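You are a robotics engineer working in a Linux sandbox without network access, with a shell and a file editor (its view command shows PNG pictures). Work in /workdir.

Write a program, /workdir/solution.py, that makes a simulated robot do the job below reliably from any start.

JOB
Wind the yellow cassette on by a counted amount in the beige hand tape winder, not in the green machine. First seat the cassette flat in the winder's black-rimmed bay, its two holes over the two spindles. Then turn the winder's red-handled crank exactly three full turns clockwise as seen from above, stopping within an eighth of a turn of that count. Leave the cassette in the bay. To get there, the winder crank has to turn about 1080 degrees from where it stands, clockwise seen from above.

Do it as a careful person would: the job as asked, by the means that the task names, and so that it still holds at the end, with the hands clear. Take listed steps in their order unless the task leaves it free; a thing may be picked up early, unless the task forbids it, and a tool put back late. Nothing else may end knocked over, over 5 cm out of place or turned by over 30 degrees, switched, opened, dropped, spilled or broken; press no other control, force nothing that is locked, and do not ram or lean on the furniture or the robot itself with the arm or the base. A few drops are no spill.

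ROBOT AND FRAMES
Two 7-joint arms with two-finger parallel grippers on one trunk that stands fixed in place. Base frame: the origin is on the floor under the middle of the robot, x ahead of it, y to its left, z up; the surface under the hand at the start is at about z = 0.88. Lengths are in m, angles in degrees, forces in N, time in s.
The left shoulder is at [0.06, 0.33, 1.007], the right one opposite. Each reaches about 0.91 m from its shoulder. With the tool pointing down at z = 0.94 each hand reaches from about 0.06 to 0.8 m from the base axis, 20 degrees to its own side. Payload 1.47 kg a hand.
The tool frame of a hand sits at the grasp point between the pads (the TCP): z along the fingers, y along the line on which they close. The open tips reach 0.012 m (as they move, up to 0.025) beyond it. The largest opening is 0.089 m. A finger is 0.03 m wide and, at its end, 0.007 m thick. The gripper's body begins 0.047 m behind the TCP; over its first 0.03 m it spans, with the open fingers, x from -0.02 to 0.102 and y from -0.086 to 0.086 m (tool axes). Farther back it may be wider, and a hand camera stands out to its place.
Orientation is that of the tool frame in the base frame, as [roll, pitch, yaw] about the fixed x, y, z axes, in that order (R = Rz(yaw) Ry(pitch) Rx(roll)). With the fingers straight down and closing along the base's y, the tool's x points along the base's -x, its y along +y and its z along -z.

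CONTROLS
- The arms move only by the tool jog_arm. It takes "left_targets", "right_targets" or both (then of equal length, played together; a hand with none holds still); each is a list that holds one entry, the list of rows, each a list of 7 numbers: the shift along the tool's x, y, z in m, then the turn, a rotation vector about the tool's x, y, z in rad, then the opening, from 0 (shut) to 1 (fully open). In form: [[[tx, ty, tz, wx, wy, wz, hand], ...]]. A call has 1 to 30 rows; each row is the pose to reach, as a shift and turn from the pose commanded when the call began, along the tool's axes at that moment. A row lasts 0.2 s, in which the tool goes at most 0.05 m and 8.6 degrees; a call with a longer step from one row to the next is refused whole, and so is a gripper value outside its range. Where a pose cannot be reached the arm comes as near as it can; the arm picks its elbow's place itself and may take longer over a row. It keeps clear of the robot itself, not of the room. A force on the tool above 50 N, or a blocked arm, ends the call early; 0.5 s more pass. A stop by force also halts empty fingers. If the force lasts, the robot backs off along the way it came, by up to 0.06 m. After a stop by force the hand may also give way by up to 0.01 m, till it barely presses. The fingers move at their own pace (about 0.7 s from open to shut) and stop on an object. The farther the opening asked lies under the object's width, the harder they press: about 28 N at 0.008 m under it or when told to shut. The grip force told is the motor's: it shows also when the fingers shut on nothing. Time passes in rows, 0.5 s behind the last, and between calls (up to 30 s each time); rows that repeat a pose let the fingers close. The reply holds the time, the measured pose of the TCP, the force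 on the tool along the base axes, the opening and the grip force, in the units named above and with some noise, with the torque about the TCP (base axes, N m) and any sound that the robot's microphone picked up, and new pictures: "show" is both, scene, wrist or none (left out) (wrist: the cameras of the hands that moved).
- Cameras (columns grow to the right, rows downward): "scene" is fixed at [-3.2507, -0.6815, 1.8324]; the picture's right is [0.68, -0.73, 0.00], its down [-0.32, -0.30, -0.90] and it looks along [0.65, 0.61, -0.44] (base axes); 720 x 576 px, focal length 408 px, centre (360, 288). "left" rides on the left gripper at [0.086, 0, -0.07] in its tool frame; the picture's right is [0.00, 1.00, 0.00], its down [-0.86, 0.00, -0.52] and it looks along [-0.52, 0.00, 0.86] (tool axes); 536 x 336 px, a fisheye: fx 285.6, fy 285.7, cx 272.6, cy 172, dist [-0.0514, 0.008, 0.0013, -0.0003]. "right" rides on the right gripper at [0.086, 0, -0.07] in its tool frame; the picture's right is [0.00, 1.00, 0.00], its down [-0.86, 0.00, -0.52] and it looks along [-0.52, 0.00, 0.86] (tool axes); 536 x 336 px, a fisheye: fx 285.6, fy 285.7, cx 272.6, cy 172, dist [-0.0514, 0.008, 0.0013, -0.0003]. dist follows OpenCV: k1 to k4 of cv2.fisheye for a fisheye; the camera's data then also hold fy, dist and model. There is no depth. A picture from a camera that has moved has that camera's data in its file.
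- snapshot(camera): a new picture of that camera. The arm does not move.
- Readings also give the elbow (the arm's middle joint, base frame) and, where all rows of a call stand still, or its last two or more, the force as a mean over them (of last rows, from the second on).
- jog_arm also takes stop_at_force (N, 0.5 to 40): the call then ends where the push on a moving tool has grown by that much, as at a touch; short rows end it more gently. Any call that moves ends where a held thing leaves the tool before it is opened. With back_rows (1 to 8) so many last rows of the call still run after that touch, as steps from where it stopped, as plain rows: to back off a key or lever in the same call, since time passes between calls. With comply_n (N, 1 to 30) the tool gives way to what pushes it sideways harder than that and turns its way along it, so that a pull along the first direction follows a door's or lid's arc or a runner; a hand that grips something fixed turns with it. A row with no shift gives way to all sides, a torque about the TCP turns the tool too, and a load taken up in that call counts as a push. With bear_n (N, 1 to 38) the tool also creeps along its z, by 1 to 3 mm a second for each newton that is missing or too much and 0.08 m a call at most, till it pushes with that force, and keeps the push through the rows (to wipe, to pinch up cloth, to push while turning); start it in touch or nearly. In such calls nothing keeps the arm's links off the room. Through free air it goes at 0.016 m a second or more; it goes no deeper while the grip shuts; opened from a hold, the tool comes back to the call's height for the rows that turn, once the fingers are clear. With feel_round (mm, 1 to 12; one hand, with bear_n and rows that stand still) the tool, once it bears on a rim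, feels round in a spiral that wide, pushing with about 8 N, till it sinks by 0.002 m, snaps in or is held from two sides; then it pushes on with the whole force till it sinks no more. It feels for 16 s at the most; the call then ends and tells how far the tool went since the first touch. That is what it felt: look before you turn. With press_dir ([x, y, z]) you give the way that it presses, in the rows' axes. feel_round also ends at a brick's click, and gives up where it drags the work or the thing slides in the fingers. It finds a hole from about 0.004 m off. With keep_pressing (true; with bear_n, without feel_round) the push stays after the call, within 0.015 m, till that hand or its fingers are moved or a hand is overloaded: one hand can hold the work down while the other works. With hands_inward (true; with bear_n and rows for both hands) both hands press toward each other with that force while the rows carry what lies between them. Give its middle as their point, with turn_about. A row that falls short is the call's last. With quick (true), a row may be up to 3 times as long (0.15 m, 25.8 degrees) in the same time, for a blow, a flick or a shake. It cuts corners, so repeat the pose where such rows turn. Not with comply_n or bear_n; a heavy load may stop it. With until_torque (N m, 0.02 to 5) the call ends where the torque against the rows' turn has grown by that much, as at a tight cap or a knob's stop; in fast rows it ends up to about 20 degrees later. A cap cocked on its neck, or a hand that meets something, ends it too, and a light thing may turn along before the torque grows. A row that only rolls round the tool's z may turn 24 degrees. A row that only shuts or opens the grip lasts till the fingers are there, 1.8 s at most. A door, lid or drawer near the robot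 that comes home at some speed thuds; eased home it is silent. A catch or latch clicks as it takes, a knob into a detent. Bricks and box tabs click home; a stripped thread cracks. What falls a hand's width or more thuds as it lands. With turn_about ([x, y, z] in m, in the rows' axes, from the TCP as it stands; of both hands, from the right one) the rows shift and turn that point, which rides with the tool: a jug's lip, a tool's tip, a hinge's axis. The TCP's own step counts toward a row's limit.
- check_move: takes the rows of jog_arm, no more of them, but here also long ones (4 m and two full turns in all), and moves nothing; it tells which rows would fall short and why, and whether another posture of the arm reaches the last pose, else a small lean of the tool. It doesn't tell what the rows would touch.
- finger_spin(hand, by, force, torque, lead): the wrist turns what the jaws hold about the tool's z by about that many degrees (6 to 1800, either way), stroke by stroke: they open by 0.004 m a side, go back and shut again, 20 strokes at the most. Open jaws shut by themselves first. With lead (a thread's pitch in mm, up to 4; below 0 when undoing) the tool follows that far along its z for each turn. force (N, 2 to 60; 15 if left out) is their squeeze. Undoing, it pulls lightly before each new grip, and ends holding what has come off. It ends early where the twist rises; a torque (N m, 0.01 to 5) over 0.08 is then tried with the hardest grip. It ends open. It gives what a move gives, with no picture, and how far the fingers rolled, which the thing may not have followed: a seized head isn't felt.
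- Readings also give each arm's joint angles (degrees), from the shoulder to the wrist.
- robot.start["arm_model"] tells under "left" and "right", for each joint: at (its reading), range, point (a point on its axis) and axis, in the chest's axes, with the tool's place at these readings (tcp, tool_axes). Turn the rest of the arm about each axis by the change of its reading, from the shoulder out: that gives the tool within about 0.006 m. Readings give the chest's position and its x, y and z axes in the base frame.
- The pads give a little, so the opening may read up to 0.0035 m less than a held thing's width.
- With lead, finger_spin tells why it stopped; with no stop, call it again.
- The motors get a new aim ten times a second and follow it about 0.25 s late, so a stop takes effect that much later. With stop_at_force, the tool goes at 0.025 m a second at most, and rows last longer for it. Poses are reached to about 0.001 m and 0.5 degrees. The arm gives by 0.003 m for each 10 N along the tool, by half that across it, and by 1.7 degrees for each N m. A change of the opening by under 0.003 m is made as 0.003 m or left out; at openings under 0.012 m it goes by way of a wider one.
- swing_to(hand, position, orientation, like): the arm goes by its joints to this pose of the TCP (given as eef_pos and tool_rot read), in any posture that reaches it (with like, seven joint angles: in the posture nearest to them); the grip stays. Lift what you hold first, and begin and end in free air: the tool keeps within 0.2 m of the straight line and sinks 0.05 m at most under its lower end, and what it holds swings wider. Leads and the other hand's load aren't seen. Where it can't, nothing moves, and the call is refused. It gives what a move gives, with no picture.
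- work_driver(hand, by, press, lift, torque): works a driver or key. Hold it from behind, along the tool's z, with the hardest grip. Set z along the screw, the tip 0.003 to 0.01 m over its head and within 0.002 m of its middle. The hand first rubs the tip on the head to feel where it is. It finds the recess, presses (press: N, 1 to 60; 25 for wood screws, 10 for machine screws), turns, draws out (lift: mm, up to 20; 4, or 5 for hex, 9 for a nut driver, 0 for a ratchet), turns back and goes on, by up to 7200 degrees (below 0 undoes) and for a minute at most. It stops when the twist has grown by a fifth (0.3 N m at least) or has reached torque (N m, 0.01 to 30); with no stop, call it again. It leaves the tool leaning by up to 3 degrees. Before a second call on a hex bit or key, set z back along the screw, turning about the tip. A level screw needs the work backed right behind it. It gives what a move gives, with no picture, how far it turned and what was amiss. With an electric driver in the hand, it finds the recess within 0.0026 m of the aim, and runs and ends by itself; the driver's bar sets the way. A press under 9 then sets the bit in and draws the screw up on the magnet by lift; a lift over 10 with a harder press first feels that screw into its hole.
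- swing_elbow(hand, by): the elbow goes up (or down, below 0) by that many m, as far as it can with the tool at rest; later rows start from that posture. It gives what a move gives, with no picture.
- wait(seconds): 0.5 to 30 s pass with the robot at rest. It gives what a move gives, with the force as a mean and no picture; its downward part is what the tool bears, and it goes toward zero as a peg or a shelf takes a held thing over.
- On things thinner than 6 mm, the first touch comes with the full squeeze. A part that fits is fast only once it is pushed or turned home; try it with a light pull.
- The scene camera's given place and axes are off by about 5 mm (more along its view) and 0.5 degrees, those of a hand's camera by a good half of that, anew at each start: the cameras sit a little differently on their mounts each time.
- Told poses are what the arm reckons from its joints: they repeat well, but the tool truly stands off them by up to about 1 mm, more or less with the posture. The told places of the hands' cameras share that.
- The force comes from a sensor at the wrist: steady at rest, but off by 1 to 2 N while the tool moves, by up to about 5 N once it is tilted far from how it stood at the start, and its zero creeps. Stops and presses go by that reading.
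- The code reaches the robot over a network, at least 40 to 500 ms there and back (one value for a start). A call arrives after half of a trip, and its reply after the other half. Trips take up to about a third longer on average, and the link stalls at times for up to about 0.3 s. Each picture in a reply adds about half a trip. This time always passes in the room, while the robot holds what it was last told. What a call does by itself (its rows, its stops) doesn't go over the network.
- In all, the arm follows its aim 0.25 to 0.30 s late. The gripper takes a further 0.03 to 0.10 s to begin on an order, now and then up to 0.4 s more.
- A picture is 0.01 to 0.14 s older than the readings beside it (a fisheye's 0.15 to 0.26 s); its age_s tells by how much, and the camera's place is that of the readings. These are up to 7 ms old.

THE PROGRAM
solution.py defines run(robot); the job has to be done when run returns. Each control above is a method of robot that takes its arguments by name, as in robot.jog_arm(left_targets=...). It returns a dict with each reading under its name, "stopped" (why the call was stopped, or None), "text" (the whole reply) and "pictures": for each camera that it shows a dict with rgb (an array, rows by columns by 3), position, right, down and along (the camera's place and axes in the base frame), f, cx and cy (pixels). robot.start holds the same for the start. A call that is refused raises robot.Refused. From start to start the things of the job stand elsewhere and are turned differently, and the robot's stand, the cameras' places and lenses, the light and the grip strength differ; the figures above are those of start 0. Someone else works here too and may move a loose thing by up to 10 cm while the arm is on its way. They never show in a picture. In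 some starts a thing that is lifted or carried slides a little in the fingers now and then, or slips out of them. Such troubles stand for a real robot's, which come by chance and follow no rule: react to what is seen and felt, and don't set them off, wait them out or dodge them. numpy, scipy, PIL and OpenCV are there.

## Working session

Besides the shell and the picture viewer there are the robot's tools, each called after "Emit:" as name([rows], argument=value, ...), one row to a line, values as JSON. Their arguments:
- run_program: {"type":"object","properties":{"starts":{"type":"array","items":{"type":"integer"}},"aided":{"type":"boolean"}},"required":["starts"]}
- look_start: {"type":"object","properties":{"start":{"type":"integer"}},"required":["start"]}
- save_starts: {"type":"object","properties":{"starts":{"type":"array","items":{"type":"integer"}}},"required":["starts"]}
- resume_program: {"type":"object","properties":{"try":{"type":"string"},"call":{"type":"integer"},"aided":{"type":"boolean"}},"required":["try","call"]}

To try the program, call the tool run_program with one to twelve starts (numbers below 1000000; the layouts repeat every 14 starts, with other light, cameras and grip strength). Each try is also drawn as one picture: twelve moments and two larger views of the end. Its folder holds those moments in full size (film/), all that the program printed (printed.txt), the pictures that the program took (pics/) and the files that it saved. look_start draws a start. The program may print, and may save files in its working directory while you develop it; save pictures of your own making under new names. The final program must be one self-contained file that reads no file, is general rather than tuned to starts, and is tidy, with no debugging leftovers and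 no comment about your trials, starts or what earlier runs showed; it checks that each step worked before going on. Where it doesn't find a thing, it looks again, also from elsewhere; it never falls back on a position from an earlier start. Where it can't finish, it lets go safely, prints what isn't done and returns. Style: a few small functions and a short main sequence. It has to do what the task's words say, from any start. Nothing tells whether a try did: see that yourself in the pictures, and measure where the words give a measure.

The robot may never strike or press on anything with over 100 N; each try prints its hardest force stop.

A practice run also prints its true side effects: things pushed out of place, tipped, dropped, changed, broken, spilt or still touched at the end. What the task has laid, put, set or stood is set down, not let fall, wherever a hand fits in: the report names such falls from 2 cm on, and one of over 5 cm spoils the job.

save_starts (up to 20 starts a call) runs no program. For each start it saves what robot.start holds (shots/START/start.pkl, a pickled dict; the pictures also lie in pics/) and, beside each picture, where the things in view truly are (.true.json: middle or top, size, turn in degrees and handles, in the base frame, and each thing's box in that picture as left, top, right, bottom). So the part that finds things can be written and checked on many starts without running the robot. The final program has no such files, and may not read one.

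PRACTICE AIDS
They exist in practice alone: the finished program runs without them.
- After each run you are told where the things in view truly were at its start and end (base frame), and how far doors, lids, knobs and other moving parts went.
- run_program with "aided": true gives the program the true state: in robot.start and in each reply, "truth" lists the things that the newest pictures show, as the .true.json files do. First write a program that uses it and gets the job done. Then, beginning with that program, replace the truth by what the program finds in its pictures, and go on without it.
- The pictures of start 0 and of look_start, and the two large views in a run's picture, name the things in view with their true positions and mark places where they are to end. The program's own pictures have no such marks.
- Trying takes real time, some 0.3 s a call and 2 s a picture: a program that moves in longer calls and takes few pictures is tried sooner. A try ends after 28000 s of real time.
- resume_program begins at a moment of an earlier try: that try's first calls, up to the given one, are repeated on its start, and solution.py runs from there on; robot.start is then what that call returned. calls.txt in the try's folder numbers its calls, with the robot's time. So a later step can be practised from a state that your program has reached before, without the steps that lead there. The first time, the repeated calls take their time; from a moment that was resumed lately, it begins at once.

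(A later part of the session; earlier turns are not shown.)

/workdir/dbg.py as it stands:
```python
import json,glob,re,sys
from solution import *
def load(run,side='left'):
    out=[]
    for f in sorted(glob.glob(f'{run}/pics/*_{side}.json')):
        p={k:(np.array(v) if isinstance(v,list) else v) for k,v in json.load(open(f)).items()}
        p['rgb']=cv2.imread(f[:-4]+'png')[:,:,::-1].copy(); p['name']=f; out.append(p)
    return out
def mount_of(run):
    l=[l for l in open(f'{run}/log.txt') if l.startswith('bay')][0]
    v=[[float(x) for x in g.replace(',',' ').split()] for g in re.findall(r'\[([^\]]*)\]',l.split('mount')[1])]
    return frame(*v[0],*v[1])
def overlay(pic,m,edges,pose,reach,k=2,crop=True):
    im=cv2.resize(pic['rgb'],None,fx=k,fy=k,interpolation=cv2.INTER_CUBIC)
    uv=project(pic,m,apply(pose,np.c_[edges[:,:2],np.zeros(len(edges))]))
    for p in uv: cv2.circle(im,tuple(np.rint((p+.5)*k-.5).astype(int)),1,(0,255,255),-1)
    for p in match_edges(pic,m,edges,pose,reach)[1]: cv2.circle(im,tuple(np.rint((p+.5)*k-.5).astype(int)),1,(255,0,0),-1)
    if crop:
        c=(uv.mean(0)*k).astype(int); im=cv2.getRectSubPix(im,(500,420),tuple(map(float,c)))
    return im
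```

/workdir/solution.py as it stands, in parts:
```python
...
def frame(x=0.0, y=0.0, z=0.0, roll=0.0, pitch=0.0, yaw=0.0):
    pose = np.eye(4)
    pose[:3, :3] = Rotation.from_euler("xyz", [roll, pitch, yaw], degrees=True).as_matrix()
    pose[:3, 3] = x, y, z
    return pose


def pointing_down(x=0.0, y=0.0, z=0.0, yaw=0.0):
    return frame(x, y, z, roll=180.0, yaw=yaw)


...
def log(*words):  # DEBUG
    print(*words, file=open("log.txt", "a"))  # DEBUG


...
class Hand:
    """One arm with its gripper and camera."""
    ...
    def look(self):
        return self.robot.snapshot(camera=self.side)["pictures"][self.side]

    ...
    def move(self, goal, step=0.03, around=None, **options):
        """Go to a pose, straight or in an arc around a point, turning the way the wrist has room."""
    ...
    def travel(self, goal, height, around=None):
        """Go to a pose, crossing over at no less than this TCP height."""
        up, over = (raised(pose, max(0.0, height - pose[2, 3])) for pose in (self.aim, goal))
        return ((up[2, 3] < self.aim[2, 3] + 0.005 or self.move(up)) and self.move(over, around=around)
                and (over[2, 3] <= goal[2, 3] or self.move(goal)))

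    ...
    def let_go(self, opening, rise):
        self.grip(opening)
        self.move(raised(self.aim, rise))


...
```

View /workdir/tmp/a.png

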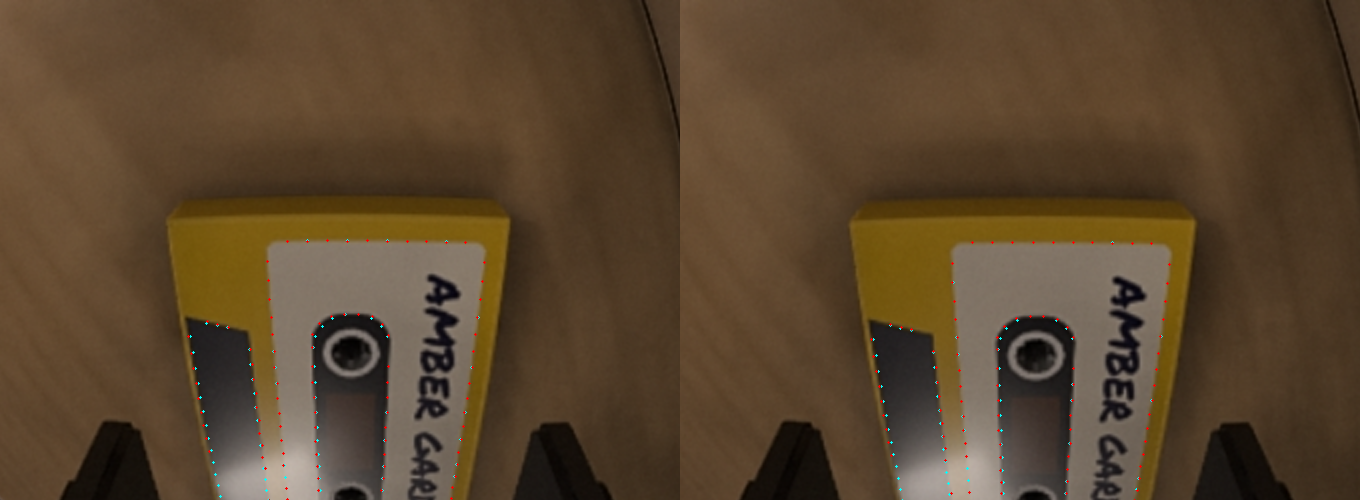

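```bash
cd /workdir; cp solution.py main.py; grep -n -B3 -A1 '^held' runs/010_start1/log.txt | cut -c1-120; grep '^bay' runs/010_start1/log.txt; awk '$2>55 && $2<66' runs/010_start1/calls.txt
cat > harness.py <<'EOF'


def run(robot):
    hand = Hand(robot, "left")
    hand.mount = MOUNT
    bay = BAY
    hand.asked = 0.055
    held = frame(0.0001, -0.0005, 0.0137, 179.6, -0.2, -179.5)
    hand.move(bay @ frame(DX, DY, 0.037, yaw=DYAW) @ inv(held))
    hand.let_go(0.08, 0.07)
    for yaw in (90, 0):
        hand.travel(pointing_down(*hand.aim[:2, 3], 1.02, yaw), 1.02); hand.look()
    hand.travel(pointing_down(hand.aim[0, 3], hand.aim[1, 3], 1.02, -150), 1.02); hand.look()
EOF
cat > mk.sh <<'EOF'
#!/bin/bash
# mk.sh RUN HARNESS "VARS": solution.py = main.py + constants of RUN + harness
cp main.py solution.py
python3 - "$1" >> solution.py <<'PY'
import re,sys
l=[l for l in open(sys.argv[1]+'/log.txt') if l.startswith('bay')][0]
v=[[float(x) for x in g.split()] for g in re.findall(r'\[([^\]]*)\]',l)]
print(f"\nBAY = frame(*{v[0]}, yaw={l.split(']')[1].split()[0]})\nMOUNT = frame(*{v[1]}, *{v[2]})")
PY
echo "$3" >> solution.py; cat $2 >> solution.py
EOF
chmod +x mk.sh; ./mk.sh runs/010_start1 harness.py "DX, DY, DYAW = 0.02, -0.088, 10"
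```

```text
27-    56.0 [0.2263, -0.0722, 0.969] [179.6, 0.0, 2.4] F [-0.3, 0.2, -0.5] 0.0 o 0.064 J7 67.9 el 1.3041  []
28-    59.1 [0.3283, 0.1442, 0.9693] [179.7, 0.0, 48.2] F [-0.2, 0.2, -0.8] 0.01 o 0.064 J7 83.4 el 1.2891  []
29-    62.2 [0.4801, 0.1611, 0.9693] [-179.9, 0.0, 89.7] F [-0.4, 0.2, -0.4] 0.0 o 0.064 J7 111.8 el 1.3019  []
30:held ([0.1, -0.5, 13.7], [179.6, -0.2, -179.5])
31-    63.7 [0.4795, 0.161, 0.9603] [179.4, 0.2, 90.2] F [-0.4, 0.4, -0.3] 0.0 o 0.064 J7 112.4 el 1.3032  []
bay [0.4799 0.1607 0.9194] -90.4 share 0.96 err -0.0023 mount [-0.0009  0.0004  0.0031] [-0.08  0.07  0.02]
27 56.0 s jog_arm
28 59.1 s jog_arm
29 62.2 s jog_arm
30 62.4 s snapshot
31 63.7 s jog_arm
```

Emit:
resume_program(try="runs/010_start1", call=29)

```text
start 1: the program ran to its end; ended at 78 s after 9 calls; force stops 0; side effects: none; picture: runs/011_start1/film.png
truly, at the start (base frame, m): cassette middle [0.225, -0.074, 0.886], turned -177.0 degrees; winder bay top [0.48, 0.16, 0.92], turned -90.0 degrees; drive duplicator middle [-2.801, 0.553, 0.891], turned -106.0 degrees; winder crank middle [0.475, 0.005, 0.945], turned to 0.0 degrees (shut 0.0, open 360.0); polisher lid middle [0.457, -0.29, 0.94], turned to -0.0 degrees (shut 0.0, open 100.0); cassette middle [0.3, -0.219, 0.886], turned 90.0 degrees; polisher drive hub middle [0.47, -0.29, 0.927], turned to 0.0 degrees (shut 0.0, open 360.0); polisher crank middle [0.47, -0.464, 0.95], turned to 0.0 degrees (shut 0.0, open 360.0); badge blank middle [0.39, 0.47, 0.882], turned -90.0 degrees
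truly, at the end (base frame, m): cassette middle [0.34, 0.136, 0.886], turned -83.0 degrees; winder bay top [0.48, 0.16, 0.92], turned -90.0 degrees; drive duplicator middle [-2.801, 0.553, 0.891], turned -106.0 degrees; winder crank middle [0.475, 0.005, 0.945], turned to 0.0 degrees (shut 0.0, open 360.0); winder spindle middle [0.483, 0.181, 0.924], turned to 0.0 degrees (shut 0.0, open 360.0); polisher crank middle [0.47, -0.464, 0.95], turned to 0.0 degrees (shut 0.0, open 360.0); polisher lid middle [0.457, -0.29, 0.94], turned to -0.0 degrees (shut 0.0, open 100.0); polisher drive hub middle [0.47, -0.29, 0.927], turned to 0.0 degrees (shut 0.0, open 360.0); badge blank middle [0.39, 0.47, 0.882], turned -90.0 degrees; badge blank middle [0.48, 0.47, 0.882], turned -90.0 degrees; badge blank middle [0.3, 0.47, 0.882], turned -90.0 degrees; cassette middle [0.3, -0.219, 0.886], turned 90.0 degrees
truly, parts that move: winder crank turns from 0 (shut) to 360 (open) degrees: 0 at the start, 0 to 0 on the way, 0 at the end; polisher lid turns from 0 (shut) to 100 (open) degrees: -0 at the start, -0 to -0 on the way, -0 at the end; polisher drive hub turns from 0 (shut) to 360 (open) degrees: 0 at the start, 0 to 0 on the way, 0 at the end; polisher crank turns from 0 (shut) to 360 (open) degrees: 0 at the start, 0 to 0 on the way, 0 at the end; winder spindle turns from 0 (shut) to 360 (open) degrees: 0 at the start, 0 to 0 on the way, 0 at the end
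```

```bash
cd /workdir; ./mk.sh runs/010_start1 harness.py "DX, DY, DYAW = 0.02, -0.079, 5"
```

```text
(no output)
```

Emit:
resume_program(try="runs/010_start1", call=29)

```text
start 1: the program ran to its end; ended at 77 s after 9 calls; force stops 0; side effects: none; picture: runs/012_start1/film.png
truly, at the start (base frame, m): cassette middle [0.225, -0.074, 0.886], turned -177.0 degrees; winder bay top [0.48, 0.16, 0.92], turned -90.0 degrees; drive duplicator middle [-2.801, 0.553, 0.891], turned -106.0 degrees; winder crank middle [0.475, 0.005, 0.945], turned to 0.0 degrees (shut 0.0, open 360.0); polisher lid middle [0.457, -0.29, 0.94], turned to -0.0 degrees (shut 0.0, open 100.0); cassette middle [0.3, -0.219, 0.886], turned 90.0 degrees; polisher drive hub middle [0.47, -0.29, 0.927], turned to 0.0 degrees (shut 0.0, open 360.0); polisher crank middle [0.47, -0.464, 0.95], turned to 0.0 degrees (shut 0.0, open 360.0); badge blank middle [0.39, 0.47, 0.882], turned -90.0 degrees
truly, at the end (base frame, m): cassette middle [0.34, 0.146, 0.886], turned -100.0 degrees; winder bay top [0.48, 0.16, 0.92], turned -90.0 degrees; drive duplicator middle [-2.801, 0.553, 0.891], turned -106.0 degrees; winder crank middle [0.475, 0.005, 0.945], turned to 0.0 degrees (shut 0.0, open 360.0); winder spindle middle [0.483, 0.181, 0.924], turned to 0.0 degrees (shut 0.0, open 360.0); polisher crank middle [0.47, -0.464, 0.95], turned to 0.0 degrees (shut 0.0, open 360.0); polisher lid middle [0.457, -0.29, 0.94], turned to -0.0 degrees (shut 0.0, open 100.0); polisher drive hub middle [0.47, -0.29, 0.927], turned to 0.0 degrees (shut 0.0, open 360.0); badge blank middle [0.39, 0.47, 0.882], turned -90.0 degrees; badge blank middle [0.48, 0.47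, 0.882], turned -90.0 degrees; badge blank middle [0.3, 0.47, 0.882], turned -90.0 degrees; cassette middle [0.3, -0.219, 0.886], turned 90.0 degrees
truly, parts that move: winder crank turns from 0 (shut) to 360 (open) degrees: 0 at the start, 0 to 0 on the way, 0 at the end; polisher lid turns from 0 (shut) to 100 (open) degrees: -0 at the start, -0 to -0 on the way, -0 at the end; polisher drive hub turns from 0 (shut) to 360 (open) degrees: 0 at the start, 0 to 0 on the way, 0 at the end; polisher crank turns from 0 (shut) to 360 (open) degrees: 0 at the start, 0 to 0 on the way, 0 at the end; winder spindle turns from 0 (shut) to 360 (open) degrees: 0 at the start, 0 to 0 on the way, 0 at the end
```

```bash
cd /workdir; ./mk.sh runs/010_start1 harness.py "DX, DY, DYAW = 0.02, -0.10, 30"
```

```text
(no output)
```

Emit:
resume_program(try="runs/010_start1", call=29)

```text
start 1: the program ran to its end; ended at 78 s after 9 calls; force stops 0; side effects: none; picture: runs/013_start1/film.png
truly, at the start (base frame, m): cassette middle [0.225, -0.074, 0.886], turned -177.0 degrees; winder bay top [0.48, 0.16, 0.92], turned -90.0 degrees; drive duplicator middle [-2.801, 0.553, 0.891], turned -106.0 degrees; winder crank middle [0.475, 0.005, 0.945], turned to 0.0 degrees (shut 0.0, open 360.0); polisher lid middle [0.457, -0.29, 0.94], turned to -0.0 degrees (shut 0.0, open 100.0); cassette middle [0.3, -0.219, 0.886], turned 90.0 degrees; polisher drive hub middle [0.47, -0.29, 0.927], turned to 0.0 degrees (shut 0.0, open 360.0); polisher crank middle [0.47, -0.464, 0.95], turned to 0.0 degrees (shut 0.0, open 360.0); badge blank middle [0.39, 0.47, 0.882], turned -90.0 degrees
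truly, at the end (base frame, m): cassette middle [0.353, 0.139, 0.886], turned -65.0 degrees; winder bay top [0.48, 0.16, 0.92], turned -90.0 degrees; drive duplicator middle [-2.801, 0.553, 0.891], turned -106.0 degrees; winder crank middle [0.475, 0.005, 0.945], turned to 0.0 degrees (shut 0.0, open 360.0); winder spindle middle [0.483, 0.181, 0.924], turned to 0.0 degrees (shut 0.0, open 360.0); polisher crank middle [0.47, -0.464, 0.95], turned to 0.0 degrees (shut 0.0, open 360.0); polisher lid middle [0.457, -0.29, 0.94], turned to -0.0 degrees (shut 0.0, open 100.0); polisher drive hub middle [0.47, -0.29, 0.927], turned to 0.0 degrees (shut 0.0, open 360.0); badge blank middle [0.39, 0.47, 0.882], turned -90.0 degrees; badge blank middle [0.3, 0.47, 0.882], turned -90.0 degrees; badge blank middle [0.48, 0.47, 0.882], turned -90.0 degrees; cassette middle [0.3, -0.219, 0.886], turned 90.0 degrees
truly, parts that move: winder crank turns from 0 (shut) to 360 (open) degrees: 0 at the start, 0 to 0 on the way, 0 at the end; polisher lid turns from 0 (shut) to 100 (open) degrees: -0 at the start, -0 to -0 on the way, -0 at the end; polisher drive hub turns from 0 (shut) to 360 (open) degrees: 0 at the start, 0 to 0 on the way, 0 at the end; polisher crank turns from 0 (shut) to 360 (open) degrees: 0 at the start, 0 to 0 on the way, 0 at the end; winder spindle turns from 0 (shut) to 360 (open) degrees: 0 at the start, 0 to 0 on the way, 0 at the end
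```

```bash
cd /workdir; python3 - <<'EOF'
from dbg import *
rows=[]
for run in sorted(glob.glob('runs/*'))[-3:]:
    P=load(run)[-3:]
    rows.append(np.hstack([p['rgb'][:270,60:480] for p in P]))
cv2.imwrite('tmp/a.png',np.vstack(rows)[:,:,::-1])
EOF
```

```text
(no output)
```

View /workdir/tmp/a.png

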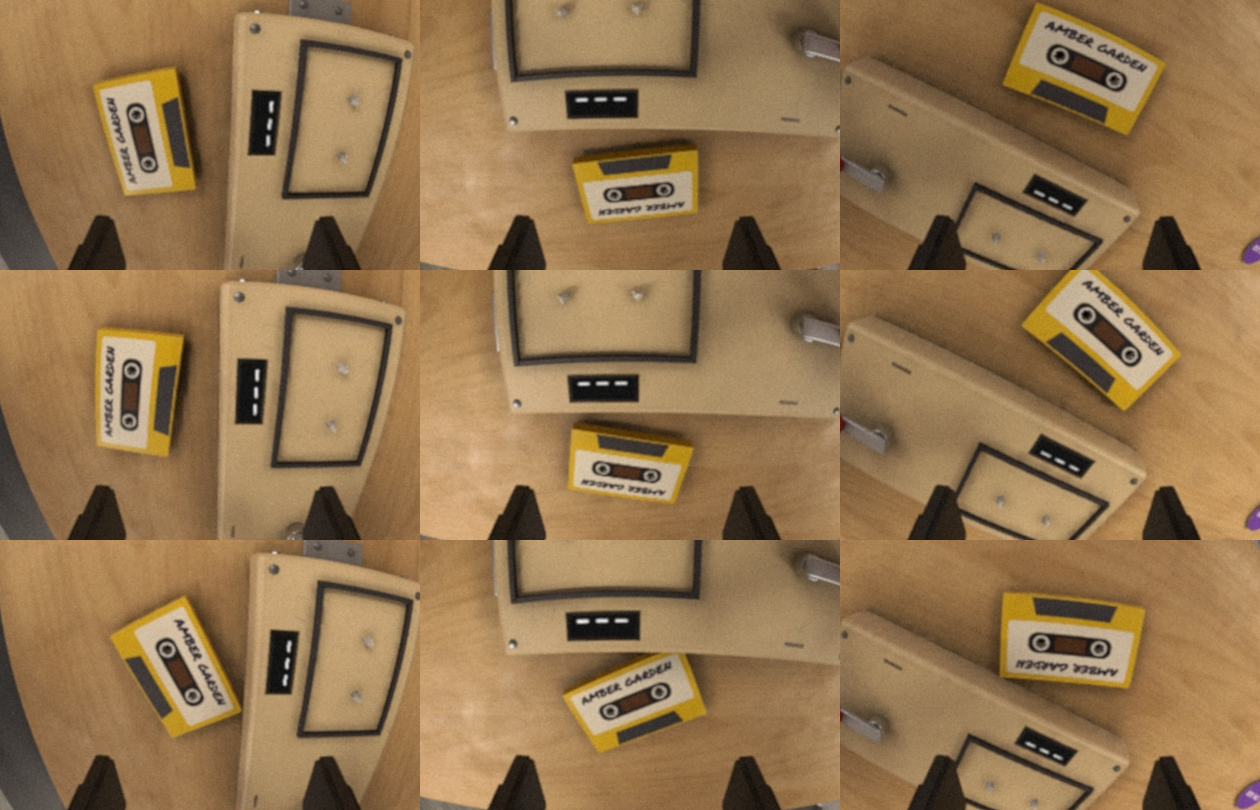

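```bash
cd /workdir && cp main.py solution.py && cat main.py
```

```text
"""Seat the yellow cassette in the hand winder's bay and turn its crank three times clockwise.

Poses are 4 x 4 matrices in the base frame; lengths are in m and angles in degrees.
Bay frame: origin in the middle of its floor, x toward the crank, y toward the spindles' side.
Cassette frame: origin in the middle of its top face, y away from the tape edge.
"""
from itertools import chain

import cv2
import numpy as np
from numpy.linalg import inv, norm
from scipy.optimize import least_squares
from scipy.spatial.transform import Rotation

WIND = 1080.0
BENCH_Z = 0.88
WINDER_HEIGHT = 0.04
THICKNESS, WIDTH = 0.012, 0.064                 # of the cassette
GRIP_DEPTH = 0.008                              # fingertips below the cassette's top
PIVOT = np.array([0.128, -0.005, 0.0])          # the crank's axis in the bay frame
CRANK_RADIUS, HANDLE_WIDTH, HANDLE_TOP = 0.04, 0.018, 0.052
OPEN = 0.089
WRIST_LIMIT = 150.0                             # beyond it the arm would swing its elbow down


class Failed(Exception):
    """A step of the job could not be done."""


# ---------------------------------------------------------------- geometry

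def frame(x=0.0, y=0.0, z=0.0, roll=0.0, pitch=0.0, yaw=0.0):
    pose = np.eye(4)
    pose[:3, :3] = Rotation.from_euler("xyz", [roll, pitch, yaw], degrees=True).as_matrix()
    pose[:3, 3] = x, y, z
    return pose


def pointing_down(x=0.0, y=0.0, z=0.0, yaw=0.0):
    return frame(x, y, z, roll=180.0, yaw=yaw)


def raised(pose, height):
    return frame(z=height) @ pose


def apply(pose, points):
    return np.asarray(points) @ pose[:3, :3].T + pose[:3, 3]


def wrap(angle):
    return (angle + 180.0) % 360.0 - 180.0


def heading(vector):
    return np.degrees(np.arctan2(vector[1], vector[0]))


def rotvec(pose):
    return Rotation.from_matrix(pose[:3, :3]).as_rotvec()


def gap(a, b):
    """Distance and angle between two poses."""
    return norm(a[:3, 3] - b[:3, 3]), np.degrees(norm(rotvec(inv(a) @ b)))


def between(a, b, part):
    """The pose that lies this part of the way from a to b."""
    pose = a + part * (b - a)
    pose[:3, :3] = a[:3, :3] @ Rotation.from_rotvec(part * rotvec(inv(a) @ b)).as_matrix()
    return pose


def tip_reach(opening):
    """How far the fingertips reach beyond the TCP."""
    return np.interp(opening, [0, 0.015, 0.045, 0.064, 0.08, OPEN],
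                     [0.0246, 0.0256, 0.0238, 0.0206, 0.016, 0.0126])


# ---------------------------------------------------------------- edge models
# Rows: x, y, the normal toward the brighter side, the height of the wall on that edge,
# and the colour channel in which the edge stands out.

RED, GREEN, BLUE = range(3)


def outline(corners, bright_inside, height=0.0, channel=GREEN):
    """Edge points along a polygon whose corners run anticlockwise."""
    rows = []
    for a, b in zip(np.array(corners), np.roll(corners, -1, axis=0)):
        along = (b - a) / norm(b - a)
        normal = np.array([-along[1], along[0]]) * (1 if bright_inside else -1)
        for s in np.linspace(0.004, norm(b - a) - 0.004, max(2, int(norm(b - a) / 0.004))):
            rows.append([*(a + s * along), *normal, height, channel])
    return rows


def box(x0, x1, y0, y1):
    return [(x0, y0), (x1, y0), (x1, y1), (x0, y1)]


def slot(half_length, y, radius):
    """Edge points round a dark slot with round ends."""
    normals = [(np.cos(a), np.sin(a)) for a in np.radians(np.arange(10, 360, 20))]
    spine = [(np.sign(nx) * half_length, nx, ny) for nx, ny in normals]
    spine += [(x, 0, ny) for x in np.linspace(-0.8, 0.8, 10) * half_length for ny in (1, -1)]
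    return [[x + radius * nx, y + radius * ny, nx, ny, 0.0, GREEN] for x, nx, ny in spine]


BAY_EDGES = np.array(
    outline(box(-0.0565, 0.0565, -0.0379, 0.0379), False, height=0.0037)        # rim, outside
    + outline(box(-0.0526, 0.0526, -0.0341, 0.0341), True, height=0.0037)       # rim, inside
    + outline(box(-0.022, 0.022, -0.065, -0.047), False, height=0.001))         # counter
CASSETTE_EDGES = np.array(
    outline(box(-0.045, 0.045, -0.0126, 0.0278), True, channel=BLUE)            # label
    + outline([(-0.029, -0.0296), (0.029, -0.0296), (0.026, -0.0176), (-0.026, -0.0176)], False)
    + slot(0.0225, 0.003, 0.0075))                                              # window


# ---------------------------------------------------------------- vision

def project(pic, mount, points):
    """Pixels of base-frame points in a fisheye picture; mount corrects the camera's told place."""
    camera = np.eye(4)
    camera[:3] = np.column_stack([pic["right"], pic["down"], pic["along"], pic["position"]])
    d = apply(inv(camera @ mount), points)
    r = np.hypot(d[..., 0], d[..., 1]) + 1e-12
    theta = np.arctan2(r, d[..., 2])
    scale = theta * np.polyval([*pic["dist"][::-1], 1.0], theta ** 2) / r
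    return d[..., :2] * scale[..., None] * [pic["f"], pic["fy"]] + [pic["cx"], pic["cy"]]


def sample(pic, pixels):
    """Smoothed red, green and blue at a grid of pixels."""
    smooth = cv2.GaussianBlur(pic["rgb"].astype(np.float32), (0, 0), 0.7)
    values = cv2.remap(smooth, pixels.astype(np.float32), None, cv2.INTER_CUBIC,
                       borderMode=cv2.BORDER_REPLICATE)
    return np.moveaxis(values.clip(0) + 5.0, -1, 0)


def match_edges(pic, mount, edges, pose, reach):
    """Model points with their edge in the picture within reach: points, pixels, normals."""
    index = np.arange(len(edges))
    points, normals = (np.c_[edges[:, k:k + 2], 0 * index] for k in (0, 2))
    wall_seen = np.sum((apply(inv(pose), pic["position"]) - points) * normals, axis=1) > 0
    points[:, 2] = np.where(wall_seen, 0.0, edges[:, 4])
    pixels, out, side = (project(pic, mount, apply(pose, points + 1e-4 * step))
                         for step in (0, normals, np.cross(normals, [0, 0, 1])))
    across = (side - pixels)[:, ::-1] * [1, -1]
    across *= np.sign(np.sum(across * (out - pixels), axis=1, keepdims=True))
    across /= norm(across, axis=1, keepdims=True) + 1e-12
    steps = np.arange(-reach - 1, reach + 1.1, 0.5)
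    profile = sample(pic, pixels[:, None] + steps[:, None] * across[:, None])[edges[:, 5].astype(int), index]
    slope = (profile[:, 2:] - profile[:, :-2]) / profile.max(axis=1, keepdims=True)
    peak = (slope[:, 1:-1] > np.maximum(slope[:, :-2], slope[:, 2:])) & (slope[:, 1:-1] > 0.03)
    best = 1 + (peak * np.sqrt(slope[:, 1:-1].clip(0)) / (1 + (steps[2:-2] / reach) ** 2)).argmax(axis=1)
    a, b, c = (slope[index, best + k] for k in (-1, 0, 1))
    shift = steps[best + 1] + 0.25 * (a - c) / np.minimum(a - 2 * b + c, -1e-6)
    good = peak.any(axis=1) & np.all((pixels > 3) & (pixels < np.array(pic["rgb"].shape[1::-1]) - 4), axis=1)
    return points[good], (pixels + shift[:, None] * across)[good], across[good]


def fit(pics, mount, edges, pose, reach, tilt=0.0, calibrate=False):
    """Refine a pose that is right within reach; with calibrate, the camera's mount too.

    Gives the pose, the mount and the share of the edge points that agree with them.
    """
    spread = np.array([0.01, 0.01, 0.01, tilt, tilt, 10.0]
                      + [calibrate * s for s in (0.004, 0.004, 0.008, 0.3, 0.3, 0.3)])
    pixels_wide = reach * pics[0]["f"] / norm(pose[:3, 3] - pics[0]["position"])

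    def state(x):
        return pose @ frame(*(x * spread)[:6]), mount @ frame(*(x * spread)[6:])

    def errors(x):
        p, m = state(x)
        return np.concatenate([np.sum((project(pic, m, apply(p, points)) - pixels) * across, axis=1)
                               for pic, (points, pixels, across) in zip(pics, matches)])

    def cost(x):
        e = errors(x) / (width / 5)
        return np.r_[np.sign(e) * np.sqrt(np.log1p(e * e)), x]

    x = np.zeros(12)
    for width in np.rint(np.geomspace(max(pixels_wide, 3), 2, 6)):
        matches = [match_edges(pic, state(x)[1], edges, state(x)[0], width) for pic in pics]
        x = least_squares(cost, x, max_nfev=6).x
    return *state(x), np.sum(np.abs(errors(x)) < 1.0) / (len(edges) * len(pics))


def candidates(pic, mount, edges, z, count=4, cell=0.002):
    """The likeliest level poses of an edge model at height z, from a plan view of the picture."""
    x, y = np.meshgrid(np.arange(0.05, 0.85, cell), np.arange(-0.5, 0.7, cell))
    grid = np.dstack([x, y, np.full_like(x, z)])
    plan = np.log(sample(pic, project(pic, mount, grid)) + 15.0)
    half = int(norm(edges[:, :2], axis=1).max() / cell) + 3
    yaws, scores = np.arange(0, 360, 5), []
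    for yaw in yaws:
        kernels = np.zeros((3, 2 * half + 1, 2 * half + 1), np.float32)
        for sign in (1, -1):
            spots = (edges[:, :2] + sign * cell * edges[:, 2:4]) @ frame(yaw=yaw)[:2, :2].T
            column, row = np.rint(spots / cell + half).astype(int).T
            np.add.at(kernels, (edges[:, 5].astype(int), row, column), sign)
        scores.append(sum(cv2.filter2D(p, -1, k) for p, k in zip(plan, kernels) if k.any()))
    best, best_yaw = np.max(scores, axis=0), yaws[np.argmax(scores, axis=0)]
    for _ in range(count):
        at = np.unravel_index(best.argmax(), best.shape)
        yield frame(*grid[at], yaw=best_yaw[at])
        best[np.hypot(x - x[at], y - y[at]) < 0.04] = -np.inf


def see_bay(pic, mount):
    """The bay's pose in a picture, or None."""
    for guess in candidates(pic, mount, BAY_EDGES, BENCH_Z + WINDER_HEIGHT + 0.002):
        pose, _, share = fit([pic], mount, BAY_EDGES, guess, 0.005)
        if share > 0.75:
            return pose
    return None


def check_cassette(pic, mount, guess):
    """The pose of the yellow cassette if it lies near the guess, or None."""
    for reach, tilt in ((0.004, 1.0), (0.008, 5.0)):
        rough = fit([pic], mount, CASSETTE_EDGES, guess, reach, tilt)[0]
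        pose, _, share = fit([pic], mount, CASSETTE_EDGES, rough, 0.002, tilt=3.0)
        if share > 0.8:
            spots = [[(x, y, 0) for x in (-0.042, -0.035, 0.035, 0.042)] for y in (-0.022, -0.005)]
            red, green, blue = sample(pic, project(pic, mount, apply(pose, spots)))
            shell_blue, shell_red = (np.min(c[0] / green[0]) / np.median(c[1] / green[1]) for c in (blue, red))
            return pose if shell_blue < 0.65 and shell_red < 1.5 else None
    return None


def see_cassette(pic, mount, levels):
    """The yellow cassette's pose anywhere in a picture, lying on one of these levels, or None."""
    for level in levels:
        for guess in candidates(pic, mount, CASSETTE_EDGES, level + THICKNESS):
            pose = check_cassette(pic, mount, guess)
            if pose is not None:
                return pose
    return None


def see_handle(pic, mount, bay):
    """The red handle's bearing round the crank's axis in the bay frame, or None."""
    angles = np.radians(np.arange(360.0))
    circle = PIVOT + CRANK_RADIUS * np.c_[np.cos(angles), np.sin(angles), np.zeros(360)]
    axis = np.array([circle + [0, 0, HANDLE_TOP - depth] for depth in (0.007, 0.015, 0.023)])
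    red, green, _ = sample(pic, project(pic, mount, apply(bay, axis)))
    hits = np.exp(1j * angles[np.all(red > 2.2 * green, axis=0)])
    if len(hits) < 10 or abs(hits.mean()) < 0.95:
        return None
    return np.degrees(np.angle(hits.mean()))


# ---------------------------------------------------------------- the arm

def log(*words):  # DEBUG
    print(*words, file=open("log.txt", "a"))  # DEBUG


def show(tag, pose):  # DEBUG
    log(tag, None if pose is None else ((pose[:3, 3] * 1e3).round(1).tolist(), Rotation.from_matrix(pose[:3, :3]).as_euler("xyz", degrees=True).round(1).tolist()))  # DEBUG


class Hand:
    """One arm with its gripper and camera."""

    def __init__(self, robot, side):
        self.robot, self.side = robot, side
        self.shoulder = np.array(robot.start["arm_model"][side]["point"][0])
        self.mount = np.eye(4)
        self.asked = OPEN
        self.read(robot.start)
        self.aim = self.pose

    def read(self, reply):
        self.pose = frame(*reply[self.side + "_eef_pos"], *reply[self.side + "_tool_rot"])
        self.opening = reply[self.side + "_opening"]
        self.wrist = reply[self.side + "_joint angles"][6] * (1 if self.side == "left" else -1)
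        self.stopped = reply["stopped"]
        log("   ", reply["time_s"], reply[self.side + "_eef_pos"], reply[self.side + "_tool_rot"], "F", reply[self.side + "_ft_force"], reply[self.side + "_ft_torque"][2], "o", self.opening, "J7", self.wrist, "el", reply[self.side + "_elbow"][2], (self.stopped or "")[:90], [l for l in reply["text"].split("\n") if "sound" in l or "lean" in l or "short" in l or "heard" in l])  # DEBUG

    def look(self):
        return self.robot.snapshot(camera=self.side)["pictures"][self.side]

    def bearing(self, pose):
        return heading(pose[:3, 3] - self.shoulder)

    def wrist_at(self, pose):
        """The last joint's angle at a downward pose, with the elbow up."""
        return wrap(heading(pose[:3, 0]) - self.bearing(pose))

    def follow(self, poses, **options):
        """Go through the poses, a row each; False if the arm was stopped or fell short."""
        for chunk in np.array_split(poses, (len(poses) + 22) // 23):
            rows = [np.r_[step[:3, 3], rotvec(step), self.asked / OPEN].tolist()
                    for step in inv(self.aim) @ chunk]
            self.read(self.robot.jog_arm(**{self.side + "_targets": [rows]}, **options))
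            if self.stopped or norm(self.pose[:3, 3] - chunk[-1][:3, 3]) > 0.01:
                self.aim = self.pose
                return False
            self.aim = between(chunk[-1], self.pose, 0.2)       # keeps the reckoned aim from drifting
        return True

    def move(self, goal, step=0.03, around=None, **options):
        """Go to a pose, straight or in an arc around a point, turning the way the wrist has room."""
        start = self.aim
        expected = self.wrist_at(goal) - self.wrist + self.bearing(goal) - self.bearing(start)
        turn = expected + wrap(heading(goal[:3, 0]) - heading(start[:3, 0]) - expected)
        lean = gap(frame(yaw=turn) @ start, goal)[1]
        length = gap(start, goal)[0] * (1 if around is None else 2)
        count = int(max(length / step, (abs(turn) + lean) / 7.5)) + 1
        poses = []
        for part in np.arange(1, count + 1) / count:
            pose = between(frame(yaw=part * turn) @ start, frame(yaw=(part - 1) * turn) @ goal, part)
            pose[:3, 3] = start[:3, 3] + part * (goal - start)[:3, 3]
            if around is not None:
                a, b = (complex(*(end[:2, 3] - around[:2])) for end in (start, goal))
                spiral = a * (b / a) ** part
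                pose[:2, 3] = around[:2] + [spiral.real, spiral.imag]
            poses.append(pose)
        return self.follow(poses + [goal], **options)

    def travel(self, goal, height, around=None):
        """Go to a pose, crossing over at no less than this TCP height."""
        up, over = (raised(pose, max(0.0, height - pose[2, 3])) for pose in (self.aim, goal))
        return ((up[2, 3] < self.aim[2, 3] + 0.005 or self.move(up)) and self.move(over, around=around)
                and (over[2, 3] <= goal[2, 3] or self.move(goal)))

    def feel(self, goal, step=0.001):
        """Creep to a pose; True if the hand touched something before it got there."""
        return not self.move(goal, step=step, stop_at_force=3.0)

    def grip(self, opening):
        self.asked = opening
        self.follow([self.aim] * 2)

    def holds(self, width):
        return self.asked < width - 0.006 and -0.004 < self.opening - width < 0.003

    def let_go(self, opening, rise):
        self.grip(opening)
        self.move(raised(self.aim, rise))


# ---------------------------------------------------------------- the job

def require(condition, complaint):
    if not condition:
        raise Failed(complaint)


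def park(hand):
    """Take the idle arm out to its own side."""
    goal = pointing_down(0.3, 1.4 * hand.shoulder[1], max(hand.pose[2, 3], BENCH_Z + 0.3))
    goal = goal @ frame(yaw=-(hand.bearing(goal) + 0.8 * hand.wrist))
    require(hand.move(goal), "the idle arm could not be taken out of the way")


def overviews(hand):
    """Pictures of the bench: from above the hand's place, then from several others."""
    places = [pointing_down(x, y, BENCH_Z + 0.3, yaw) for x, y, yaw in
              ((0.35, 0.25, -90), (0.5, 0.15, 0), (0.35, 0.0, 90), (0.28, 0.05, -175), (0.35, -0.15, -90))]
    place = pointing_down(*hand.aim[:2, 3], BENCH_Z + 0.25, heading(hand.aim[:3, 0]))
    for place in [place] + sorted(places, key=lambda pose: abs(hand.wrist_at(pose) - hand.wrist)):
        if hand.travel(place, BENCH_Z + 0.16):
            yield hand.look()


def find_bay(hand, pictures):
    for pic in chain(pictures, overviews(hand)):
        bay = see_bay(pic, hand.mount)
        if bay is not None:
            return bay
    raise Failed("the winder's bay was not found")


def measure_bay(hand, bay):
    """Measure the bay and calibrate the camera: three views round it, then a touch on its floor."""
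    views = [bay @ pointing_down(z=0.1, yaw=yaw) for yaw in (0, 90, 180, 270)]
    views = sorted(sorted(views, key=lambda pose: abs(hand.wrist_at(pose)))[:3], key=hand.wrist_at)
    pics = [hand.look() for view in views if hand.travel(view, view[2, 3])]
    require(len(pics) == 3, "the hand could not be brought over the bay")
    bay, mount, share = fit(pics, hand.mount, BAY_EDGES, bay, 0.012, calibrate=True)
    require(share > 0.7, "the bay could not be measured")
    floor = min((bay @ pointing_down(0, -0.016, tip_reach(0), yaw) for yaw in (0, 180)),
                key=lambda pose: abs(hand.wrist_at(pose) - hand.wrist))
    hand.grip(0.0)
    require(hand.move(raised(floor, 0.02)) and hand.feel(raised(floor, -0.02)), "the bay's floor was not felt")
    error = hand.pose[2, 3] - floor[2, 3]
    hand.mount = frame(*(error * pics[0][axis][2] for axis in ("right", "down", "along"))) @ mount
    hand.move(raised(floor, 0.05))
    hand.grip(OPEN)
    log("bay", raised(bay, error)[:3, 3].round(4), heading(bay[:3, 0]).round(2), "share", round(share, 2), "err", round(error, 4), "mount", hand.mount[:3, 3].round(4), np.degrees(rotvec(hand.mount)).round(2))  # DEBUG
    return raised(bay, error)


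def find_cassette(hand, bay):
    for pic in overviews(hand):
        cassette = see_cassette(pic, hand.mount, (bay[2, 3] - WINDER_HEIGHT, bay[2, 3]))
        show("found", cassette)  # DEBUG
        if cassette is not None:
            return cassette
    raise Failed("the yellow cassette was not found")


def choose_grasp(hand, cassette, bay):
    """The way round to grip that suits the wrist at both ends and keeps the camera off the crank."""
    def cost(grasp):
        pick_wrist, bay_wrist = hand.wrist_at(cassette @ grasp), hand.wrist_at(bay @ grasp)
        camera = apply(inv(bay) @ cassette @ grasp, [0.07, 0, 0])
        return (abs(pick_wrist - bay_wrist) + 100 * max(0, abs(pick_wrist) - WRIST_LIMIT, abs(bay_wrist) - WRIST_LIMIT)
                + 1e4 * max(0, 0.12 - norm((camera - PIVOT)[:2])))

    return min((pointing_down(z=tip_reach(WIDTH) - GRIP_DEPTH, yaw=yaw) for yaw in (0, 180)), key=cost)


def pick(hand, cassette, bay):
    """Grip the cassette across its width; gives its pose in the tool's frame, or None."""
    grasp = choose_grasp(hand, cassette, bay)
    hand.grip(WIDTH + 0.012)
    for height, crossing in ((0.09, bay[2, 3] + 0.09), (0.018, 0.0)):
        if not hand.travel(cassette @ raised(grasp, height), crossing):
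            return None
        cassette = check_cassette(hand.look(), hand.mount, cassette)
        show("close", cassette)  # DEBUG
        if cassette is None:
            return None
    if hand.feel(cassette @ grasp):
        return None
    hand.grip(WIDTH - 0.009)
    return inv(grasp) if hand.holds(WIDTH) else None


def in_hand(hand, held):
    """The held cassette's pose in the tool's frame, as the camera now shows it."""
    cassette = check_cassette(hand.look(), hand.mount, hand.pose @ held)
    show("held", None if cassette is None else inv(hand.pose) @ cassette)  # DEBUG
    return held if cassette is None else inv(hand.pose) @ cassette


def put_in(hand, held, bay):
    """Carry the held cassette round the crank and lower it into the bay till it bears."""
    seat = raised(bay, THICKNESS)
    above = raised(seat @ inv(held), 0.025)
    if not hand.travel(above, above[2, 3], around=apply(bay, PIVOT)):
        return
    for dx, dy in 0.0012 * np.array([(0, 0), (0, 1), (0, -1), (1, 0), (-1, 0)]):
        if not hand.holds(WIDTH):
            return
        held = in_hand(hand, held)
        goal = seat @ frame(dx, dy) @ inv(held)
        hand.move(raised(goal, 0.015))
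        hand.feel(raised(goal, -0.003))
        show("down", inv(seat) @ hand.pose @ held)  # DEBUG
        if (hand.pose @ held)[2, 3] < seat[2, 3] + 0.004:
            return
        hand.move(raised(goal, 0.02))


def set_down(hand):
    """Open the hand and draw back; a cassette that is still held is first lowered till it bears."""
    if hand.holds(WIDTH):
        hand.feel(raised(hand.aim, -0.12))
    hand.let_go(WIDTH + 0.012, 0.07)


def is_seated(hand, bay):
    """Whether the camera shows the cassette inside the rim, with all its corners down."""
    seat = raised(bay, THICKNESS)
    cassette = check_cassette(hand.look(), hand.mount, seat)
    show("seated?", None if cassette is None else inv(seat) @ cassette)  # DEBUG
    if cassette is None:
        return False
    corners = np.c_[box(-0.05, 0.05, -WIDTH / 2, WIDTH / 2), np.zeros(4)]
    return bool(np.all(np.abs(apply(inv(seat) @ cassette, corners) - corners) < [0.004, 0.004, 0.003]))


def seat_cassette(hand, bay):
    for _ in range(8):
        held = pick(hand, find_cassette(hand, bay), bay)
        if held is not None:
            put_in(hand, held, bay)
        hand.let_go(WIDTH + 0.012, 0.07)
        if is_seated(hand, bay):
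            return
    raise Failed("the cassette is not seated in the bay")


def handle_angle(hand, bay):
    for pic in chain([hand.look()], overviews(hand)):
        angle = see_handle(pic, hand.mount, bay)
        if angle is not None:
            return angle
    raise Failed("the crank's red handle was not found")


def wind(hand, bay):
    """Turn the crank in strokes: the wrist turns with the handle, and goes back open."""
    def on_handle(angle, flip):
        return bay @ frame(*PIVOT, yaw=angle) @ pointing_down(CRANK_RADIUS, 0, HANDLE_TOP + 0.004, flip)

    clear = bay[2, 3] + HANDLE_TOP + 0.04
    view = min((bay @ pointing_down(*PIVOT[:2], 0.13, yaw) for yaw in (0, 180)),
               key=lambda pose: abs(hand.wrist_at(pose) - hand.wrist))
    require(hand.travel(view, clear), "the hand could not be brought over the crank")
    angle = handle_angle(hand, bay)
    end = angle - WIND
    hand.grip(0.04)
    for _ in range(12):
        log("crank", angle, end)  # DEBUG
        if angle - end < 5:
            return
        flip = max((0, 180), key=lambda yaw: wrap(hand.wrist_at(on_handle(angle, yaw)) + 180 - WRIST_LIMIT))
        stroke = min(angle - end, 185, hand.wrist_at(on_handle(angle, flip)) + WRIST_LIMIT - 15)
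        require(hand.travel(on_handle(angle, flip), clear), "the hand could not be brought to the crank's handle")
        hand.grip(HANDLE_WIDTH - 0.008)
        if hand.holds(HANDLE_WIDTH):
            for target in np.array_split(np.linspace(angle, angle - stroke, int(stroke / 7.5) + 2)[1:], 2):
                hand.follow([on_handle(a, flip) for a in target], stop_at_force=40.0)
        hand.let_go(0.04, 0.036)
        angle += wrap(handle_angle(hand, bay) - angle + stroke / 2) - stroke / 2
    raise Failed(f"the crank is {angle - end:.0f} degrees short of its count")


def run(robot):
    hand = Hand(robot, "left")
    try:
        park(Hand(robot, "right"))
        bay = measure_bay(hand, find_bay(hand, [robot.start["pictures"][side] for side in ("left", "right")]))
        seat_cassette(hand, bay)
        wind(hand, bay)
        print("Done")
    except Failed as error:
        print("Not done:", error)
    set_down(hand)
```

```bash
cd /workdir && ls && cat dbg.py harness.py mk.sh last.sh summ.sh test_start.py && ls runs
```

```text
base.py
cal1.py
cam.py
dbg.py
harness.py
last.sh
main.py
mk.sh
pics
runs
shots
solution.py
start0
summ.sh
test_start.py
tmp
vis.py
import json,glob,re,sys
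from solution import *
def load(run,side='left'):
    out=[]
    for f in sorted(glob.glob(f'{run}/pics/*_{side}.json')):
        p={k:(np.array(v) if isinstance(v,list) else v) for k,v in json.load(open(f)).items()}
        p['rgb']=cv2.imread(f[:-4]+'png')[:,:,::-1].copy(); p['name']=f; out.append(p)
    return out
def mount_of(run):
    l=[l for l in open(f'{run}/log.txt') if l.startswith('bay')][0]
    v=[[float(x) for x in g.replace(',',' ').split()] for g in re.findall(r'\[([^\]]*)\]',l.split('mount')[1])]
    return frame(*v[0],*v[1])
def overlay(pic,m,edges,pose,reach,k=2,crop=True):
    im=cv2.resize(pic['rgb'],None,fx=k,fy=k,interpolation=cv2.INTER_CUBIC)
    uv=project(pic,m,apply(pose,np.c_[edges[:,:2],np.zeros(len(edges))]))
    for p in uv: cv2.circle(im,tuple(np.rint((p+.5)*k-.5).astype(int)),1,(0,255,255),-1)
    for p in match_edges(pic,m,edges,pose,reach)[1]: cv2.circle(im,tuple(np.rint((p+.5)*k-.5).astype(int)),1,(255,0,0),-1)
    if crop:
        c=(uv.mean(0)*k).astype(int); im=cv2.getRectSubPix(im,(500,420),tuple(map(float,c)))
    return im


def run(robot):
    hand = Hand(robot, "left")
    hand.mount = MOUNT
    bay = BAY
    hand.asked = 0.055
    held = frame(0.0001, -0.0005, 0.0137, 179.6, -0.2, -179.5)
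    hand.move(bay @ frame(DX, DY, 0.037, yaw=DYAW) @ inv(held))
    hand.let_go(0.08, 0.07)
    for yaw in (90, 0):
        hand.travel(pointing_down(*hand.aim[:2, 3], 1.02, yaw), 1.02); hand.look()
    hand.travel(pointing_down(hand.aim[0, 3], hand.aim[1, 3], 1.02, -150), 1.02); hand.look()
#!/bin/bash
# mk.sh RUN HARNESS "VARS": solution.py = main.py + constants of RUN + harness
cp main.py solution.py
python3 - "$1" >> solution.py <<'PY'
import re,sys
l=[l for l in open(sys.argv[1]+'/log.txt') if l.startswith('bay')][0]
v=[[float(x) for x in g.split()] for g in re.findall(r'\[([^\]]*)\]',l)]
print(f"\nBAY = frame(*{v[0]}, yaw={l.split(']')[1].split()[0]})\nMOUNT = frame(*{v[1]}, *{v[2]})")
PY
echo "$3" >> solution.py; cat $2 >> solution.py
#!/bin/bash
# compact print of a run: last.sh RUNDIR [grep -v pattern]
sed -e 's/  \[\]$//' -e 's/stopped in row [0-9]* (left hand): //' -e 's/the force on the tool changed by as much as was asked.*/TOUCH/' -e 's/, /,/g' $1/log.txt | cut -c1-170
#!/bin/bash
# one-screen summary of the last N runs
for d in $(ls -d runs/* | tail -${1:-1}); do echo "== $d $(tail -1 $d/printed.txt)"; ./last.sh $d | grep -v -e '^crank' | awk '/^    /{ if ($0 ~ /left the tool/) print "LOST", $1,$2,$3; else if ($0 ~ /TOUCH/) print "touch",$1,$2; else if ($0 ~ /stopped|blocked|force|\[.[a-z]/) print; next} {print}' | sed -e 's/ mount.*//' | tr '\n' ';' | sed -e 's/(\[/[/g' -e 's/\])/]/g'; echo; done
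import pickle,json,time,sys,glob
from solution import *
for s in sorted(int(d.split('/')[1]) for d in glob.glob('shots/*')):
    if len(sys.argv)>1 and s<int(sys.argv[1]): continue
    d=pickle.load(open(f'shots/{s}/start.pkl','rb'))
    T=json.load(open(f'shots/{s}/pics/000_left.true.json'))['things']
    tb=[t for t in T if t['name']=='winder bay'][0]; tc=[t for t in T if t['name']=='cassette'][0]
    out=f'{s}'
    for c in ('left','right'):
        pic=d['pictures'][c]; t=time.time()
        b=see_bay(pic,np.eye(4)); k=see_cassette(pic,np.eye(4),[0.88])
        f=lambda p,q,y: 'None' if p is None else f"{np.round((p[:3,3]-q)*1e3).astype(int)} {wrap(heading(p[:3,0])-y):.1f}"
        h=None if b is None else see_handle(pic,np.eye(4),b)
        out+=f" | {c} bay {f(b,tb['top'],tb['yaw'])} cass {f(k,np.array(tc['centre'])+[0,0,.006],tc['yaw'])} h {h if h is None else round(h,1)} {time.time()-t:.1f}s"
    print(out)
002_start0
003_start0
004_start0
005_start0
006_start0
007_start0
008_start0
009_start0
010_start1
010_start12
010_start2
010_start7
010_start8
011_start1
012_start1
013_start1
```

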